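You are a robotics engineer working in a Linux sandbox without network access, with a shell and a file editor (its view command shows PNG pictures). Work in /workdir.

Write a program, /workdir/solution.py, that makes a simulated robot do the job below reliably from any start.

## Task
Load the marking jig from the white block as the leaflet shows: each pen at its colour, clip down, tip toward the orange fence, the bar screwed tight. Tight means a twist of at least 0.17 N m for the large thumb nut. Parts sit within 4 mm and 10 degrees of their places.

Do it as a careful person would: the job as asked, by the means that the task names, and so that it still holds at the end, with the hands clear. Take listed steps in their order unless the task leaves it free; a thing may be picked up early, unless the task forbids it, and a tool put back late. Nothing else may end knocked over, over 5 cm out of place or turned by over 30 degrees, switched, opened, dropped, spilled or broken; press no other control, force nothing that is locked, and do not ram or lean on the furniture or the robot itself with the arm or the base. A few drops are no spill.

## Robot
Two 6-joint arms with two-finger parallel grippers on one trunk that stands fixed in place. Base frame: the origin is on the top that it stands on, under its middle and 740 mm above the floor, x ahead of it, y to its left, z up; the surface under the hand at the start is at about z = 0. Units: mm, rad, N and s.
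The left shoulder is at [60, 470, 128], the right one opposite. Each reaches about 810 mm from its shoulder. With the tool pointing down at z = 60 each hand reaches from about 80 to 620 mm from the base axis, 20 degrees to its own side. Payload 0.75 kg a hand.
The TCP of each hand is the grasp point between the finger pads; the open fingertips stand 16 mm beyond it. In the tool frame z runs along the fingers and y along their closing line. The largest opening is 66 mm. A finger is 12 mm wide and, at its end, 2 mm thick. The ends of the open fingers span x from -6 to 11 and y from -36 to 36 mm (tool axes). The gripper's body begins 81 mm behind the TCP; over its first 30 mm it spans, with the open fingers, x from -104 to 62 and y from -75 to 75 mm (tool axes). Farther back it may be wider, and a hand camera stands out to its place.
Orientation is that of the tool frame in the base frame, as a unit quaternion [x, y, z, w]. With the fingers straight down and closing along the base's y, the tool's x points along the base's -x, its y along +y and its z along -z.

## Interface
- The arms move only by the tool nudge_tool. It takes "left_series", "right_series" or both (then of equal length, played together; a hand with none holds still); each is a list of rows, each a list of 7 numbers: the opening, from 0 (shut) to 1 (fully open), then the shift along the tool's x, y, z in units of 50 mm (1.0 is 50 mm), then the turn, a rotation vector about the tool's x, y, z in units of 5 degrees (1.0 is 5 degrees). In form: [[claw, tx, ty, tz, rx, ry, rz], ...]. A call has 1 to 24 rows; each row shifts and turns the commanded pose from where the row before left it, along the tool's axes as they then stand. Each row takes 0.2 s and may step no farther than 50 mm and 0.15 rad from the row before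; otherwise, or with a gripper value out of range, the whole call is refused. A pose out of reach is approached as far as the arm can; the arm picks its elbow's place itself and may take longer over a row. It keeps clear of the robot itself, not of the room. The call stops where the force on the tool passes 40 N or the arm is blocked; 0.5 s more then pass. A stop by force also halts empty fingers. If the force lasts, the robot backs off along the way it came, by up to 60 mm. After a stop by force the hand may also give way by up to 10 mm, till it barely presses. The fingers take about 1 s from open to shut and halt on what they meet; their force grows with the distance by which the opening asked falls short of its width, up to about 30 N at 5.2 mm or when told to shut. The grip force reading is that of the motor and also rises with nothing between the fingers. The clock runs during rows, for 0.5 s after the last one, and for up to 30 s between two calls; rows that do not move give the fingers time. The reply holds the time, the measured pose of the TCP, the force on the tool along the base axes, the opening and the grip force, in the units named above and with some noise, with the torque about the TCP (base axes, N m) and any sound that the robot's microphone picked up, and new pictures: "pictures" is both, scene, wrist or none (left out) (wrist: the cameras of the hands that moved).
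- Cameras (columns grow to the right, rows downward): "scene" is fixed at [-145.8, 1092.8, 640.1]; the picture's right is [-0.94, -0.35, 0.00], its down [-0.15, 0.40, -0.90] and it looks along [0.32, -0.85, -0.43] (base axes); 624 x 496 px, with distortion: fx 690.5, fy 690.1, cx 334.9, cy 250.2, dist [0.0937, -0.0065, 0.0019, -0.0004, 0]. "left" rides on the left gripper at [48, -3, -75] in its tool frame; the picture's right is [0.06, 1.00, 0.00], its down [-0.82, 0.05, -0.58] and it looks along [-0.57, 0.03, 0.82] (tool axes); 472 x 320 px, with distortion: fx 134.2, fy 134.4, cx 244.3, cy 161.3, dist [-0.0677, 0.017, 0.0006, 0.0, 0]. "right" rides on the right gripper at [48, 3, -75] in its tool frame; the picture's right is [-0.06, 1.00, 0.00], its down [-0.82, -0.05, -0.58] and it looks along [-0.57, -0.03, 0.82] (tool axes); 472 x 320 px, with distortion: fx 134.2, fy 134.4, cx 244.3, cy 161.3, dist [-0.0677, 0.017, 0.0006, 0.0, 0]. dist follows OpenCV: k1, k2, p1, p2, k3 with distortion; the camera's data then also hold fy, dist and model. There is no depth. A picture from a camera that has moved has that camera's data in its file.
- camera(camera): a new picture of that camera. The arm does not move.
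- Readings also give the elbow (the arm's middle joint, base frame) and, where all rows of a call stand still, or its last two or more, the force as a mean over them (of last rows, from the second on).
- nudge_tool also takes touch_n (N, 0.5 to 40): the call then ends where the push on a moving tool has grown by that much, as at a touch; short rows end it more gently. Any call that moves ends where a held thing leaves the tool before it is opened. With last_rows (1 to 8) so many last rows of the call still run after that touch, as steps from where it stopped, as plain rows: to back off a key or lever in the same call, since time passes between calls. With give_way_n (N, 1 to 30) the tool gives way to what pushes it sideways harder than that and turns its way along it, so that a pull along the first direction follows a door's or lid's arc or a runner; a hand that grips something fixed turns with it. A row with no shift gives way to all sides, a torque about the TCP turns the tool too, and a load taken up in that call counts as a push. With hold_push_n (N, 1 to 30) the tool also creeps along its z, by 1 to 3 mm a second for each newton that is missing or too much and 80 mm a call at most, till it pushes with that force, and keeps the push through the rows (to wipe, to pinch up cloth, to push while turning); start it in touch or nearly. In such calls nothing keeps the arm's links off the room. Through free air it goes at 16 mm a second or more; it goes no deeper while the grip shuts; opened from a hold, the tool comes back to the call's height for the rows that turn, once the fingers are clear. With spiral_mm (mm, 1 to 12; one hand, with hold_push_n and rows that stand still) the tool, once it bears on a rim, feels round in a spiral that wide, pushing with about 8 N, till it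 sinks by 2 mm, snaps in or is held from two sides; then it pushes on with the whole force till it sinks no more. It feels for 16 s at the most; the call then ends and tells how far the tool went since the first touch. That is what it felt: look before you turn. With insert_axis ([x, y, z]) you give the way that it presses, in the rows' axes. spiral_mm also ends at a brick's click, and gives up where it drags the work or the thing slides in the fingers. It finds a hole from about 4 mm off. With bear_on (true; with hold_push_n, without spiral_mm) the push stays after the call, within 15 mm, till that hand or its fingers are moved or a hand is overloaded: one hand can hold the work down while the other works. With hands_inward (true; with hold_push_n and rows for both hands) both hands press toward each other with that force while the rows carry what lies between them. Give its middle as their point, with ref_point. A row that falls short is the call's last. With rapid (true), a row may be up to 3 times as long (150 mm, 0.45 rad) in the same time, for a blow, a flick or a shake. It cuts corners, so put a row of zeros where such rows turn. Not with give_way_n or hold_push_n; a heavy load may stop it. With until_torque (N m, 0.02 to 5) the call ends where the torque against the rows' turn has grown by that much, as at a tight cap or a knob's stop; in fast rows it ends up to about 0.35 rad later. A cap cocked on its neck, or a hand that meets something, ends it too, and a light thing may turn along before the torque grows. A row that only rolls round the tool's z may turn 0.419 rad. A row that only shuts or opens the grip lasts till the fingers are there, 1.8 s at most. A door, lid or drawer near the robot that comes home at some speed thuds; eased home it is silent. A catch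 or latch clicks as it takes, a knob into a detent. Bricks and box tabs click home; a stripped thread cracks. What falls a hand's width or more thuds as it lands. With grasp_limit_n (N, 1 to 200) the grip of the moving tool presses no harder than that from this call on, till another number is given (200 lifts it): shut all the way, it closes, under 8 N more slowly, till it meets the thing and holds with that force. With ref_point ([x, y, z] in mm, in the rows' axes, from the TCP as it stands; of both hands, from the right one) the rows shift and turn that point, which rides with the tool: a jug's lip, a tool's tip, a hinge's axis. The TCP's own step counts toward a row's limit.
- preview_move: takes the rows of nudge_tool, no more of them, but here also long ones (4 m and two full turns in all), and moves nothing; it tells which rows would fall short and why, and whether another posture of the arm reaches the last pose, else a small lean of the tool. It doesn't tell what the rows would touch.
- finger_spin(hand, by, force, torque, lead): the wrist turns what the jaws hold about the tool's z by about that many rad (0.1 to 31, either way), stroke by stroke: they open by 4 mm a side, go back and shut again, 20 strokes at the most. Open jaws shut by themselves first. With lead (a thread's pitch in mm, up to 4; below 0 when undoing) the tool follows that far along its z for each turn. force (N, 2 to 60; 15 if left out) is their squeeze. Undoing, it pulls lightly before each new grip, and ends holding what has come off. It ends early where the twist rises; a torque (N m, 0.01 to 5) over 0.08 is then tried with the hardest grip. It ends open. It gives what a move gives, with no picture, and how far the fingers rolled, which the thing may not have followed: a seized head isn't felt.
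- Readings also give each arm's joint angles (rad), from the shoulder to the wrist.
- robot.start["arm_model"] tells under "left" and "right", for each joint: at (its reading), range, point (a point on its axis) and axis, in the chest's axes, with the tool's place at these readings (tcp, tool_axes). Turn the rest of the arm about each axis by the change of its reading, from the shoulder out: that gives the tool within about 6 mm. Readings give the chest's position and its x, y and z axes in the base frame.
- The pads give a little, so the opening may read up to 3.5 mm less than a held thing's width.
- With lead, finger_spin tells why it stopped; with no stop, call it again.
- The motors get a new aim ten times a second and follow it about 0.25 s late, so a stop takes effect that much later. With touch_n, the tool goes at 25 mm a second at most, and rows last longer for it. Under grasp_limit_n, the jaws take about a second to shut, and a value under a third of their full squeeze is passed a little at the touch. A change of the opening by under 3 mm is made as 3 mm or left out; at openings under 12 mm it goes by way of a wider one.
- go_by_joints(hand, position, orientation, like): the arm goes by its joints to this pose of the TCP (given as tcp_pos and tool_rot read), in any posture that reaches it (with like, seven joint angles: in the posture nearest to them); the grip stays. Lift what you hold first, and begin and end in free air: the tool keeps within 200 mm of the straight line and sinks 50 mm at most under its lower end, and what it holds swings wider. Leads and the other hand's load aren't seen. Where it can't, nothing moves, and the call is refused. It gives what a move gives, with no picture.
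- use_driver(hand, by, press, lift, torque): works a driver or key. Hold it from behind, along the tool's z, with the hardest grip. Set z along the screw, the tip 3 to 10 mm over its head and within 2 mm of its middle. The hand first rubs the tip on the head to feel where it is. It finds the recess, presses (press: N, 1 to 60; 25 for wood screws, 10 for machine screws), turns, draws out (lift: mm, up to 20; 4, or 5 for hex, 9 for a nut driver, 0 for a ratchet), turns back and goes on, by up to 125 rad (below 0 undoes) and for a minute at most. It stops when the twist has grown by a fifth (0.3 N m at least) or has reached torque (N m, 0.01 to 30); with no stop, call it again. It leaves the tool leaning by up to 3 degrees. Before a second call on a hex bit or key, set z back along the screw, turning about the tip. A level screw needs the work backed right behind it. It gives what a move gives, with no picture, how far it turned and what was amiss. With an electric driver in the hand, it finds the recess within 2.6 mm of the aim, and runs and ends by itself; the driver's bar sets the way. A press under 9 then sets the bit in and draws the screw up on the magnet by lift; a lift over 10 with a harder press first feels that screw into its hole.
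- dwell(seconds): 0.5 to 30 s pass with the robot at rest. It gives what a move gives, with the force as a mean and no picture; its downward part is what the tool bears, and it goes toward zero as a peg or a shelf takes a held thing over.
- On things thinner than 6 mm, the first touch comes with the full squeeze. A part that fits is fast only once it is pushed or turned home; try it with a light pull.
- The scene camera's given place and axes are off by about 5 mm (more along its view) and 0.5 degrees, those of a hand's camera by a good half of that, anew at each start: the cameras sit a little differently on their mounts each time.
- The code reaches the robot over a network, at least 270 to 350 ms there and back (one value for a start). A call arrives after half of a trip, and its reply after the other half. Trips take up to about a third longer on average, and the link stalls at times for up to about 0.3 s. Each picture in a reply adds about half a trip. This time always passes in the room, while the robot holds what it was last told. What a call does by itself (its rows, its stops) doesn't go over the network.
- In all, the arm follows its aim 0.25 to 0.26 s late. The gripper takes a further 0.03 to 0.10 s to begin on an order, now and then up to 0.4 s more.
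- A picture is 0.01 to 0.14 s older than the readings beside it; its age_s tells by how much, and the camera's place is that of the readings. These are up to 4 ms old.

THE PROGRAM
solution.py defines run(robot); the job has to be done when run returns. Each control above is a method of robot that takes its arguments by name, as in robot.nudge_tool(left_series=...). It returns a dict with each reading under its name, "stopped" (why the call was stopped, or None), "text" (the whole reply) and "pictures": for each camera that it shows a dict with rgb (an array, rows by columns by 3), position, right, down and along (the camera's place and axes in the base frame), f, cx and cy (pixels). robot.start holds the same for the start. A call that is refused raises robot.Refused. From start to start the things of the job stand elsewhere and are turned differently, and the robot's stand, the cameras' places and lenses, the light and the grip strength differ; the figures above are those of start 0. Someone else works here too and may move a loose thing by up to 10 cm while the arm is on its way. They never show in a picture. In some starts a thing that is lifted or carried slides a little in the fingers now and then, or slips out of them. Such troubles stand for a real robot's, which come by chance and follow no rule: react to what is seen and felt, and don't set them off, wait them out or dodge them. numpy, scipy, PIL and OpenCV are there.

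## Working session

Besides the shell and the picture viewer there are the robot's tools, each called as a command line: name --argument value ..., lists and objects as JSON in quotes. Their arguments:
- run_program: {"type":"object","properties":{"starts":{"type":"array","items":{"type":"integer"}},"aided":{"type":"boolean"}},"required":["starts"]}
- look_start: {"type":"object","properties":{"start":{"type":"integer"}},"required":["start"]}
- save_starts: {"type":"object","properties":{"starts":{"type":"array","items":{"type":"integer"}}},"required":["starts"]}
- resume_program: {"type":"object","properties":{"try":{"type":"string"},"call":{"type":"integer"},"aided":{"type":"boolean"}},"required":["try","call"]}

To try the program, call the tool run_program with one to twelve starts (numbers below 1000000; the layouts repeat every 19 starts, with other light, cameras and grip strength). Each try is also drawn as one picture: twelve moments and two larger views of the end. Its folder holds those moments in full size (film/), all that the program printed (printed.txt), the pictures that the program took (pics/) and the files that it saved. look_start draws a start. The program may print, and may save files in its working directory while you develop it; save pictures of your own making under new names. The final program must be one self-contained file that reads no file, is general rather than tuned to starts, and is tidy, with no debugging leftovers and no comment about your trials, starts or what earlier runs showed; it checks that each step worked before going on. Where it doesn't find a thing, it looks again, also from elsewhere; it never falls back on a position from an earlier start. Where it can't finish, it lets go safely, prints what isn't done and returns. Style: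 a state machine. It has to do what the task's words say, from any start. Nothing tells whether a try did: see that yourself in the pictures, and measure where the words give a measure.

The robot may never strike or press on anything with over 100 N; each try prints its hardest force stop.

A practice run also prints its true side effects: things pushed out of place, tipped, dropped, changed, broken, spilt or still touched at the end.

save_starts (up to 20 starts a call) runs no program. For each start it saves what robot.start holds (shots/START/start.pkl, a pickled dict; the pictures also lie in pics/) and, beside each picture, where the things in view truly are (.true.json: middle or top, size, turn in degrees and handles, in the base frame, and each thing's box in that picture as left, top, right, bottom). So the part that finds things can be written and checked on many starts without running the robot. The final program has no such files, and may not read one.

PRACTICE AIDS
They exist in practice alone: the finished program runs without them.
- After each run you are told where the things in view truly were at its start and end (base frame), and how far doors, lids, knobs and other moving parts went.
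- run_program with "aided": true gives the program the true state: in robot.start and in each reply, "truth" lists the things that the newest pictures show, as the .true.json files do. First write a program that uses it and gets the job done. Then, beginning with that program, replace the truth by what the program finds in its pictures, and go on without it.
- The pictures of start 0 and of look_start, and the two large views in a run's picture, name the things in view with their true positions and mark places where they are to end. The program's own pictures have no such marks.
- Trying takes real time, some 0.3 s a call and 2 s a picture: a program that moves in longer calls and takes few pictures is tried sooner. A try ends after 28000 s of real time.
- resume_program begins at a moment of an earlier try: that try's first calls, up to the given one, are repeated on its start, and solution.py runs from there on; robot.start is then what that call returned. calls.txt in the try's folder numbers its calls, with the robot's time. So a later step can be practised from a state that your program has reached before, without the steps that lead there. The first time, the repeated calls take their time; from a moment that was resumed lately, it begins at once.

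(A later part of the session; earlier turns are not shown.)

run_program --starts '[83,84,85,86,87,88,89,90]' --aided true

```text
start 83: the program ran to its end; ended at 811 s after 363 calls; force stops 0; side effects: none; picture: runs/026_start83/film.png
truly, at the start (base frame, mm): thick pen middle [301.0, 231.0, 76.0], turned 8.0 degrees; thick pen middle [259.0, 280.0, 76.0], turned -14.0 degrees; thick pen middle [385.0, 230.0, 76.0], turned 20.0 degrees; thick pen middle [385.0, 279.0, 76.0], turned 0.0 degrees; thick pen middle [259.0, 231.0, 76.0], turned -6.0 degrees; thick pen middle [301.0, 279.0, 76.0], turned 12.0 degrees; thick pen middle [427.0, 232.0, 76.0], turned -18.0 degrees; thick pen middle [343.0, 231.0, 76.0], turned 5.0 degrees; thick pen middle [427.0, 278.0, 76.0], turned 16.0 degrees; thick pen middle [343.0, 279.0, 76.0], turned -9.0 degrees; clamp bar middle [448.0, -37.0, 22.0], turned -84.0 degrees; large thumb nut middle [167.0, -69.0, 8.0], turned -143.0 degrees; large thumb nut middle [201.0, -178.0, 8.0], turned -126.0 degrees; leaflet middle [598.0, 55.0, 133.0], turned -92.0 degrees; ink refill middle [304.0, -386.0, 52.0], turned -90.0 degrees; ink refill middle [254.0, -386.0, 52.0], turned -90.0 degrees
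truly, at the end (base frame, mm): thick pen middle [313.0, 117.0, 27.0], turned 90.0 degrees; thick pen middle [313.0, 65.0, 27.0], turned 90.0 degrees; thick pen middle [312.0, 91.0, 27.0], turned -90.0 degrees; thick pen middle [311.0, 13.0, 27.0], turned 90.0 degrees; thick pen middle [313.0, 39.0, 27.0], turned 90.0 degrees; thick pen middle [311.0, -39.0, 27.0], turned 90.0 degrees; thick pen middle [314.0, -13.0, 27.0], turned -90.0 degrees; thick pen middle [314.0, -65.0, 27.0], turned -90.0 degrees; thick pen middle [312.0, -117.0, 27.0], turned 90.0 degrees; thick pen middle [313.0, -91.0, 27.0], turned 90.0 degrees; clamp bar middle [448.0, -37.0, 22.0], turned -84.0 degrees; large thumb nut middle [167.0, -69.0, 8.0], turned -143.0 degrees; large thumb nut middle [201.0, -178.0, 8.0], turned -126.0 degrees; leaflet middle [598.0, 55.0, 133.0], turned -92.0 degrees; ink refill middle [404.0, -386.0, 52.0], turned -90.0 degrees; ink refill middle [354.0, -386.0, 52.0], turned -90.0 degrees
Traceback (most recent call last):
  File "solution.py", line 2421, in run
    try: _run(robot)
         ~~~~^^^^^^^
  File "solution.py", line 2357, in run
    Job(robot).run()
    ~~~~~~~~~~~~~~^^
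  File "solution.py", line 1632, in run
    state = state()
  File "solution.py", line 2099, in lift_bar
    pose = self.find_bar(bar)
  File "solution.py", line 2084, in find_bar
    guesses = [rough] * (score > 0.3) + [bar.pose]
              ~~~~~~~~^~~~~~~~~~~~~~~
TypeError: can't multiply sequence by non-int of type 'numpy.bool'

Traceback (most recent call last):
TypeError: can't multiply sequence by non-int of type 'numpy.bool'

start 84: the program ran to its end; ended at 850 s after 367 calls; force stops 0; side effects: none; picture: runs/026_start84/film.png
truly, at the start (base frame, mm): thick pen middle [251.0, 231.0, 76.0], turned 8.0 degrees; thick pen middle [209.0, 280.0, 76.0], turned -14.0 degrees; thick pen middle [335.0, 230.0, 76.0], turned 20.0 degrees; thick pen middle [335.0, 279.0, 76.0], turned 0.0 degrees; thick pen middle [209.0, 231.0, 76.0], turned -6.0 degrees; thick pen middle [251.0, 279.0, 76.0], turned 12.0 degrees; thick pen middle [377.0, 232.0, 76.0], turned -18.0 degrees; thick pen middle [293.0, 231.0, 76.0], turned 5.0 degrees; thick pen middle [377.0, 278.0, 76.0], turned 16.0 degrees; thick pen middle [293.0, 279.0, 76.0], turned -9.0 degrees; clamp bar middle [378.0, 17.0, 15.0], turned 95.0 degrees; large thumb nut middle [355.0, -283.0, 8.0], turned -174.0 degrees; large thumb nut middle [184.0, -273.0, 8.0], turned -99.0 degrees; leaflet middle [550.0, 23.0, 133.0], turned -88.0 degrees; ink refill middle [304.0, -386.0, 52.0], turned -90.0 degrees; ink refill middle [254.0, -386.0, 52.0], turned -90.0 degrees
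truly, at the end (base frame, mm): thick pen middle [263.0, 117.0, 27.0], turned 90.0 degrees; thick pen middle [263.0, 65.0, 27.0], turned 90.0 degrees; thick pen middle [262.0, 91.0, 27.0], turned -90.0 degrees; thick pen middle [263.0, 13.0, 27.0], turned -90.0 degrees; thick pen middle [263.0, 39.0, 27.0], turned 90.0 degrees; thick pen middle [263.0, -39.0, 27.0], turned 90.0 degrees; thick pen middle [262.0, -13.0, 27.0], turned -90.0 degrees; thick pen middle [263.0, -65.0, 27.0], turned 90.0 degrees; thick pen middle [262.0, -117.0, 27.0], turned 90.0 degrees; thick pen middle [263.0, -91.0, 27.0], turned -90.0 degrees; clamp bar middle [378.0, 17.0, 15.0], turned 95.0 degrees; large thumb nut middle [355.0, -283.0, 8.0], turned -174.0 degrees; large thumb nut middle [184.0, -273.0, 8.0], turned -99.0 degrees; leaflet middle [550.0, 23.0, 133.0], turned -88.0 degrees; ink refill middle [204.0, -386.0, 52.0], turned -90.0 degrees; ink refill middle [254.0, -386.0, 52.0], turned -90.0 degrees
Traceback (most recent call last):
  File "solution.py", line 2421, in run
    try: _run(robot)
         ~~~~^^^^^^^
  File "solution.py", line 2357, in run
    Job(robot).run()
    ~~~~~~~~~~~~~~^^
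  File "solution.py", line 1632, in run
    state = state()
  File "solution.py", line 2099, in lift_bar
    pose = self.find_bar(bar)
  File "solution.py", line 2084, in find_bar
    guesses = [rough] * (score > 0.3) + [bar.pose]
              ~~~~~~~~^~~~~~~~~~~~~~~
TypeError: can't multiply sequence by non-int of type 'numpy.bool'

Traceback (most recent call last):
TypeError: can't multiply sequence by non-int of type 'numpy.bool'

start 85: the program ran to its end; ended at 798 s after 358 calls; force stops 0; side effects: none; picture: runs/026_start85/film.png
truly, at the start (base frame, mm): thick pen middle [301.0, 231.0, 76.0], turned 8.0 degrees; thick pen middle [259.0, 280.0, 76.0], turned -14.0 degrees; thick pen middle [385.0, 230.0, 76.0], turned 20.0 degrees; thick pen middle [385.0, 279.0, 76.0], turned 0.0 degrees; thick pen middle [259.0, 231.0, 76.0], turned -6.0 degrees; thick pen middle [301.0, 279.0, 76.0], turned 12.0 degrees; thick pen middle [427.0, 232.0, 76.0], turned -18.0 degrees; thick pen middle [343.0, 231.0, 76.0], turned 5.0 degrees; thick pen middle [427.0, 278.0, 76.0], turned 16.0 degrees; thick pen middle [343.0, 279.0, 76.0], turned -9.0 degrees; clamp bar middle [460.0, 0.0, 22.0], turned -90.0 degrees; large thumb nut middle [120.0, -136.0, 8.0], turned 171.0 degrees; large thumb nut middle [135.0, -292.0, 8.0], turned -152.0 degrees; leaflet middle [588.0, -17.0, 133.0], turned -91.0 degrees; ink refill middle [304.0, -386.0, 52.0], turned -90.0 degrees; ink refill middle [254.0, -386.0, 52.0], turned -90.0 degrees
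truly, at the end (base frame, mm): thick pen middle [312.0, 117.0, 27.0], turned -90.0 degrees; thick pen middle [313.0, 65.0, 27.0], turned 90.0 degrees; thick pen middle [314.0, 91.0, 27.0], turned 90.0 degrees; thick pen middle [313.0, 13.0, 27.0], turned 90.0 degrees; thick pen middle [313.0, 39.0, 27.0], turned -90.0 degrees; thick pen middle [313.0, -39.0, 27.0], turned 90.0 degrees; thick pen middle [312.0, -13.0, 27.0], turned -90.0 degrees; thick pen middle [312.0, -65.0, 27.0], turned -90.0 degrees; thick pen middle [312.0, -117.0, 27.0], turned 90.0 degrees; thick pen middle [311.0, -91.0, 27.0], turned 90.0 degrees; clamp bar middle [460.0, 0.0, 22.0], turned -90.0 degrees; large thumb nut middle [120.0, -136.0, 8.0], turned 171.0 degrees; large thumb nut middle [135.0, -292.0, 8.0], turned -152.0 degrees; leaflet middle [588.0, -17.0, 133.0], turned -91.0 degrees; pen grip middle [255.0, -445.0, 33.0], turned -80.0 degrees; pen grip middle [305.0, -445.0, 33.0], turned -60.0 degrees
Traceback (most recent call last):
  File "solution.py", line 2421, in run
    try: _run(robot)
         ~~~~^^^^^^^
  File "solution.py", line 2357, in run
    Job(robot).run()
    ~~~~~~~~~~~~~~^^
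  File "solution.py", line 1632, in run
    state = state()
  File "solution.py", line 2099, in lift_bar
    pose = self.find_bar(bar)
  File "solution.py", line 2084, in find_bar
    guesses = [rough] * (score > 0.3) + [bar.pose]
              ~~~~~~~~^~~~~~~~~~~~~~~
TypeError: can't multiply sequence by non-int of type 'numpy.bool'

Traceback (most recent call last):
TypeError: can't multiply sequence by non-int of type 'numpy.bool'

start 86: the program ran to its end; ended at 850 s after 380 calls; force stops 0; side effects: none; picture: runs/026_start86/film.png
truly, at the start (base frame, mm): thick pen middle [301.0, 281.0, 76.0], turned 8.0 degrees; thick pen middle [259.0, 330.0, 76.0], turned -14.0 degrees; thick pen middle [385.0, 280.0, 76.0], turned 20.0 degrees; thick pen middle [385.0, 329.0, 76.0], turned 0.0 degrees; thick pen middle [259.0, 281.0, 76.0], turned -6.0 degrees; thick pen middle [301.0, 329.0, 76.0], turned 12.0 degrees; thick pen middle [427.0, 282.0, 76.0], turned -18.0 degrees; thick pen middle [343.0, 281.0, 76.0], turned 5.0 degrees; thick pen middle [427.0, 328.0, 76.0], turned 16.0 degrees; thick pen middle [343.0, 329.0, 76.0], turned -9.0 degrees; clamp bar middle [495.0, -64.0, 6.0], turned 90.0 degrees; large thumb nut middle [107.0, 93.0, 8.0], turned -113.0 degrees; large thumb nut middle [420.0, 100.0, 8.0], turned -38.0 degrees; pen grip middle [405.0, -395.0, 33.0], turned -70.0 degrees; pen grip middle [355.0, -395.0, 33.0], turned -90.0 degrees; ink refill middle [404.0, -336.0, 52.0], turned -90.0 degrees
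truly, at the end (base frame, mm): thick pen middle [314.0, 167.0, 27.0], turned 90.0 degrees; thick pen middle [311.0, 115.0, 27.0], turned 90.0 degrees; thick pen middle [313.0, 141.0, 27.0], turned -90.0 degrees; thick pen middle [312.0, 63.0, 27.0], turned -90.0 degrees; thick pen middle [314.0, 89.0, 27.0], turned 90.0 degrees; thick pen middle [313.0, 11.0, 27.0], turned 90.0 degrees; thick pen middle [311.0, 37.0, 27.0], turned 90.0 degrees; thick pen middle [312.0, -15.0, 27.0], turned 90.0 degrees; thick pen middle [311.0, -67.0, 27.0], turned 90.0 degrees; thick pen middle [313.0, -41.0, 27.0], turned -90.0 degrees; clamp bar middle [495.0, -64.0, 6.0], turned 90.0 degrees; large thumb nut middle [107.0, 93.0, 8.0], turned -113.0 degrees; large thumb nut middle [420.0, 100.0, 8.0], turned -38.0 degrees; ink refill middle [404.0, -336.0, 52.0], turned -90.0 degrees; ink refill middle [354.0, -336.0, 52.0], turned -90.0 degrees; leaflet middle [619.0, 80.0, 133.0], turned -90.0 degrees
Traceback (most recent call last):
  File "solution.py", line 2421, in run
    try: _run(robot)
         ~~~~^^^^^^^
  File "solution.py", line 2357, in run
    Job(robot).run()
    ~~~~~~~~~~~~~~^^
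  File "solution.py", line 1632, in run
    state = state()
  File "solution.py", line 2099, in lift_bar
    pose = self.find_bar(bar)
  File "solution.py", line 2084, in find_bar
    guesses = [rough] * (score > 0.3) + [bar.pose]
              ~~~~~~~~^~~~~~~~~~~~~~~
TypeError: can't multiply sequence by non-int of type 'numpy.bool'

Traceback (most recent call last):
TypeError: can't multiply sequence by non-int of type 'numpy.bool'

start 87: the program ran to its end; ended at 813 s after 365 calls; force stops 0; side effects: none; picture: runs/026_start87/film.png
truly, at the start (base frame, mm): thick pen middle [301.0, 231.0, 76.0], turned 8.0 degrees; thick pen middle [259.0, 280.0, 76.0], turned -14.0 degrees; thick pen middle [385.0, 230.0, 76.0], turned 20.0 degrees; thick pen middle [385.0, 279.0, 76.0], turned 0.0 degrees; thick pen middle [259.0, 231.0, 76.0], turned -6.0 degrees; thick pen middle [301.0, 279.0, 76.0], turned 12.0 degrees; thick pen middle [427.0, 232.0, 76.0], turned -18.0 degrees; thick pen middle [343.0, 231.0, 76.0], turned 5.0 degrees; thick pen middle [427.0, 278.0, 76.0], turned 16.0 degrees; thick pen middle [343.0, 279.0, 76.0], turned -9.0 degrees; clamp bar middle [460.0, 0.0, 22.0], turned -90.0 degrees; large thumb nut middle [166.0, 106.0, 8.0], turned 107.0 degrees; large thumb nut middle [411.0, -169.0, 8.0], turned -38.0 degrees; pen grip middle [405.0, -445.0, 33.0], turned -70.0 degrees; ink refill middle [404.0, -386.0, 52.0], turned -90.0 degrees; pen grip middle [355.0, -445.0, 33.0], turned -90.0 degrees
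truly, at the end (base frame, mm): thick pen middle [312.0, 117.0, 27.0], turned 90.0 degrees; thick pen middle [313.0, 65.0, 27.0], turned 90.0 degrees; thick pen middle [313.0, 91.0, 27.0], turned 90.0 degrees; thick pen middle [313.0, 13.0, 27.0], turned 90.0 degrees; thick pen middle [312.0, 39.0, 27.0], turned 90.0 degrees; thick pen middle [314.0, -39.0, 27.0], turned 90.0 degrees; thick pen middle [313.0, -13.0, 27.0], turned -90.0 degrees; thick pen middle [312.0, -65.0, 27.0], turned 90.0 degrees; thick pen middle [313.0, -117.0, 27.0], turned 90.0 degrees; thick pen middle [312.0, -91.0, 27.0], turned 90.0 degrees; clamp bar middle [460.0, 0.0, 22.0], turned -90.0 degrees; large thumb nut middle [166.0, 106.0, 8.0], turned 107.0 degrees; large thumb nut middle [411.0, -169.0, 8.0], turned -38.0 degrees; leaflet middle [615.0, 104.0, 133.0], turned -91.0 degrees; ink refill middle [354.0, -386.0, 52.0], turned -90.0 degrees; pen grip middle [255.0, -445.0, 33.0], turned -80.0 degrees
Traceback (most recent call last):
  File "solution.py", line 2421, in run
    try: _run(robot)
         ~~~~^^^^^^^
  File "solution.py", line 2357, in run
    Job(robot).run()
    ~~~~~~~~~~~~~~^^
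  File "solution.py", line 1632, in run
    state = state()
  File "solution.py", line 2099, in lift_bar
    pose = self.find_bar(bar)
  File "solution.py", line 2084, in find_bar
    guesses = [rough] * (score > 0.3) + [bar.pose]
              ~~~~~~~~^~~~~~~~~~~~~~~
TypeError: can't multiply sequence by non-int of type 'numpy.bool'

Traceback (most recent call last):
TypeError: can't multiply sequence by non-int of type 'numpy.bool'

start 88: the program ran to its end; ended at 818 s after 376 calls; force stops 0; side effects: none; picture: runs/026_start88/film.png
truly, at the start (base frame, mm): thick pen middle [251.0, 231.0, 76.0], turned 8.0 degrees; thick pen middle [209.0, 280.0, 76.0], turned -14.0 degrees; thick pen middle [335.0, 230.0, 76.0], turned 20.0 degrees; thick pen middle [335.0, 279.0, 76.0], turned 0.0 degrees; thick pen middle [209.0, 231.0, 76.0], turned -6.0 degrees; thick pen middle [251.0, 279.0, 76.0], turned 12.0 degrees; thick pen middle [377.0, 232.0, 76.0], turned -18.0 degrees; thick pen middle [293.0, 231.0, 76.0], turned 5.0 degrees; thick pen middle [377.0, 278.0, 76.0], turned 16.0 degrees; thick pen middle [293.0, 279.0, 76.0], turned -9.0 degrees; clamp bar middle [429.0, -112.0, 22.0], turned -91.0 degrees; large thumb nut middle [15.0, -86.0, 8.0], turned -17.0 degrees; large thumb nut middle [104.0, 39.0, 8.0], turned -96.0 degrees; pen grip middle [355.0, -445.0, 33.0], turned -70.0 degrees; ink refill middle [354.0, -386.0, 52.0], turned -90.0 degrees; pen grip middle [305.0, -445.0, 33.0], turned -90.0 degrees
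truly, at the end (base frame, mm): thick pen middle [263.0, 117.0, 27.0], turned -90.0 degrees; thick pen middle [263.0, 65.0, 27.0], turned -90.0 degrees; thick pen middle [262.0, 91.0, 27.0], turned -90.0 degrees; thick pen middle [263.0, 13.0, 27.0], turned -90.0 degrees; thick pen middle [263.0, 39.0, 27.0], turned 90.0 degrees; thick pen middle [261.0, -39.0, 27.0], turned -90.0 degrees; thick pen middle [263.0, -13.0, 27.0], turned -90.0 degrees; thick pen middle [263.0, -65.0, 27.0], turned -90.0 degrees; thick pen middle [263.0, -117.0, 27.0], turned -90.0 degrees; thick pen middle [263.0, -91.0, 27.0], turned 90.0 degrees; clamp bar middle [429.0, -112.0, 22.0], turned -91.0 degrees; large thumb nut middle [15.0, -86.0, 8.0], turned -17.0 degrees; large thumb nut middle [104.0, 39.0, 8.0], turned -96.0 degrees; leaflet middle [569.0, 30.0, 133.0], turned -90.0 degrees; ink refill middle [354.0, -386.0, 52.0], turned -90.0 degrees; ink refill middle [304.0, -386.0, 52.0], turned -90.0 degrees
Traceback (most recent call last):
  File "solution.py", line 2421, in run
    try: _run(robot)
         ~~~~^^^^^^^
  File "solution.py", line 2357, in run
    Job(robot).run()
    ~~~~~~~~~~~~~~^^
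  File "solution.py", line 1632, in run
    state = state()
  File "solution.py", line 2099, in lift_bar
    pose = self.find_bar(bar)
  File "solution.py", line 2084, in find_bar
    guesses = [rough] * (score > 0.3) + [bar.pose]
              ~~~~~~~~^~~~~~~~~~~~~~~
TypeError: can't multiply sequence by non-int of type 'numpy.bool'

Traceback (most recent call last):
TypeError: can't multiply sequence by non-int of type 'numpy.bool'

start 89: the program ran to its end; ended at 797 s after 363 calls; force stops 0; side effects: none; picture: runs/026_start89/film.png
truly, at the start (base frame, mm): thick pen middle [301.0, 231.0, 76.0], turned 8.0 degrees; thick pen middle [259.0, 280.0, 76.0], turned -14.0 degrees; thick pen middle [385.0, 230.0, 76.0], turned 20.0 degrees; thick pen middle [385.0, 279.0, 76.0], turned 0.0 degrees; thick pen middle [259.0, 231.0, 76.0], turned -6.0 degrees; thick pen middle [301.0, 279.0, 76.0], turned 12.0 degrees; thick pen middle [427.0, 232.0, 76.0], turned -18.0 degrees; thick pen middle [343.0, 231.0, 76.0], turned 5.0 degrees; thick pen middle [427.0, 279.0, 76.0], turned 16.0 degrees; thick pen middle [343.0, 280.0, 76.0], turned -9.0 degrees; clamp bar middle [460.0, 0.0, 22.0], turned -90.0 degrees; large thumb nut middle [449.0, -262.0, 8.0], turned 58.0 degrees; large thumb nut middle [91.0, -237.0, 8.0], turned 84.0 degrees; leaflet middle [606.0, -22.0, 133.0], turned -88.0 degrees; ink refill middle [304.0, -386.0, 52.0], turned -90.0 degrees; ink refill middle [254.0, -386.0, 52.0], turned -90.0 degrees
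truly, at the end (base frame, mm): thick pen middle [313.0, 117.0, 27.0], turned -90.0 degrees; thick pen middle [312.0, 65.0, 27.0], turned 90.0 degrees; thick pen middle [312.0, 91.0, 27.0], turned -90.0 degrees; thick pen middle [311.0, 13.0, 27.0], turned -90.0 degrees; thick pen middle [311.0, 39.0, 27.0], turned 90.0 degrees; thick pen middle [312.0, -39.0, 27.0], turned -90.0 degrees; thick pen middle [314.0, -13.0, 27.0], turned 90.0 degrees; thick pen middle [313.0, -65.0, 27.0], turned -90.0 degrees; thick pen middle [313.0, -117.0, 27.0], turned 90.0 degrees; thick pen middle [313.0, -91.0, 27.0], turned -90.0 degrees; clamp bar middle [460.0, 0.0, 22.0], turned -90.0 degrees; large thumb nut middle [449.0, -262.0, 8.0], turned 58.0 degrees; large thumb nut middle [91.0, -237.0, 8.0], turned 84.0 degrees; leaflet middle [606.0, -22.0, 133.0], turned -88.0 degrees; ink refill middle [254.0, -386.0, 52.0], turned -90.0 degrees; ink refill middle [304.0, -386.0, 52.0], turned -90.0 degrees
Traceback (most recent call last):
  File "solution.py", line 2421, in run
    try: _run(robot)
         ~~~~^^^^^^^
  File "solution.py", line 2357, in run
    Job(robot).run()
    ~~~~~~~~~~~~~~^^
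  File "solution.py", line 1632, in run
    state = state()
  File "solution.py", line 2099, in lift_bar
    pose = self.find_bar(bar)
  File "solution.py", line 2084, in find_bar
    guesses = [rough] * (score > 0.3) + [bar.pose]
              ~~~~~~~~^~~~~~~~~~~~~~~
TypeError: can't multiply sequence by non-int of type 'numpy.bool'

Traceback (most recent call last):
TypeError: can't multiply sequence by non-int of type 'numpy.bool'

start 90: the program ran to its end; ended at 804 s after 356 calls; force stops 0; side effects: none; picture: runs/026_start90/film.png
truly, at the start (base frame, mm): thick pen middle [301.0, 231.0, 76.0], turned 8.0 degrees; thick pen middle [259.0, 280.0, 76.0], turned -14.0 degrees; thick pen middle [385.0, 230.0, 76.0], turned 20.0 degrees; thick pen middle [385.0, 279.0, 76.0], turned 0.0 degrees; thick pen middle [259.0, 231.0, 76.0], turned -6.0 degrees; thick pen middle [301.0, 279.0, 76.0], turned 12.0 degrees; thick pen middle [427.0, 232.0, 76.0], turned -18.0 degrees; thick pen middle [343.0, 231.0, 76.0], turned 5.0 degrees; thick pen middle [427.0, 279.0, 76.0], turned 16.0 degrees; thick pen middle [343.0, 280.0, 76.0], turned -9.0 degrees; clamp bar middle [460.0, 0.0, 22.0], turned -90.0 degrees; large thumb nut middle [178.0, -192.0, 8.0], turned -41.0 degrees; large thumb nut middle [247.0, -297.0, 8.0], turned -171.0 degrees; leaflet middle [609.0, 6.0, 133.0], turned -86.0 degrees; ink refill middle [354.0, -386.0, 52.0], turned -90.0 degrees; ink refill middle [404.0, -386.0, 52.0], turned -90.0 degrees
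truly, at the end (base frame, mm): thick pen middle [312.0, 117.0, 27.0], turned 90.0 degrees; thick pen middle [312.0, 65.0, 27.0], turned 90.0 degrees; thick pen middle [313.0, 91.0, 27.0], turned 90.0 degrees; thick pen middle [314.0, 13.0, 27.0], turned -90.0 degrees; thick pen middle [314.0, 39.0, 27.0], turned 90.0 degrees; thick pen middle [312.0, -39.0, 27.0], turned 90.0 degrees; thick pen middle [313.0, -13.0, 27.0], turned -90.0 degrees; thick pen middle [313.0, -65.0, 27.0], turned -90.0 degrees; thick pen middle [311.0, -117.0, 27.0], turned -90.0 degrees; thick pen middle [312.0, -91.0, 27.0], turned 90.0 degrees; clamp bar middle [460.0, 0.0, 22.0], turned -90.0 degrees; large thumb nut middle [178.0, -192.0, 8.0], turned -41.0 degrees; large thumb nut middle [247.0, -297.0, 8.0], turned -171.0 degrees; leaflet middle [609.0, 6.0, 133.0], turned -86.0 degrees; ink refill middle [254.0, -386.0, 52.0], turned -90.0 degrees; ink refill middle [304.0, -386.0, 52.0], turned -90.0 degrees
Traceback (most recent call last):
  File "solution.py", line 2421, in run
    try: _run(robot)
         ~~~~^^^^^^^
  File "solution.py", line 2357, in run
    Job(robot).run()
    ~~~~~~~~~~~~~~^^
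  File "solution.py", line 1632, in run
    state = state()
  File "solution.py", line 2099, in lift_bar
    pose = self.find_bar(bar)
  File "solution.py", line 2084, in find_bar
    guesses = [rough] * (score > 0.3) + [bar.pose]
              ~~~~~~~~^~~~~~~~~~~~~~~
TypeError: can't multiply sequence by non-int of type 'numpy.bool'

Traceback (most recent call last):
TypeError: can't multiply sequence by non-int of type 'numpy.bool'
```

```bash
cd /workdir && ls && cat build.sh && wc -l src/*.py && ls runs | tail -20
```

```text
__pycache__
build.sh
geo.py
kin.py
lib.py
model.py
old
pics
runs
shots
solution.py
src
start0
tmp
vis.py
#!/bin/bash
cd /workdir
cat src/[a-f]_*.py src/dev.py > lib.py
cat lib.py "$@" > solution.py
python3 -m py_compile lib.py solution.py
   366 src/a_geometry.py
   182 src/b_station.py
   475 src/c_arm.py
   381 src/d_sight.py
    67 src/dev.py
   196 src/e_grips.py
   757 src/f_job.py
    47 src/x0.py
    65 src/x1.py
    29 src/x10.py
    42 src/x11.py
    37 src/x12.py
    59 src/x2.py
    43 src/x3.py
    43 src/x4.py
    12 src/x5.py
     7 src/x6.py
    38 src/x7.py
    22 src/x8.py
    36 src/x9.py
  2904 total
021_start69
021_start72
021_start76
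022_start67
023_start67
024_start67
025_start77
025_start78
025_start79
025_start80
025_start81
025_start82
026_start83
026_start84
026_start85
026_start86
026_start87
026_start88
026_start89
026_start90
```

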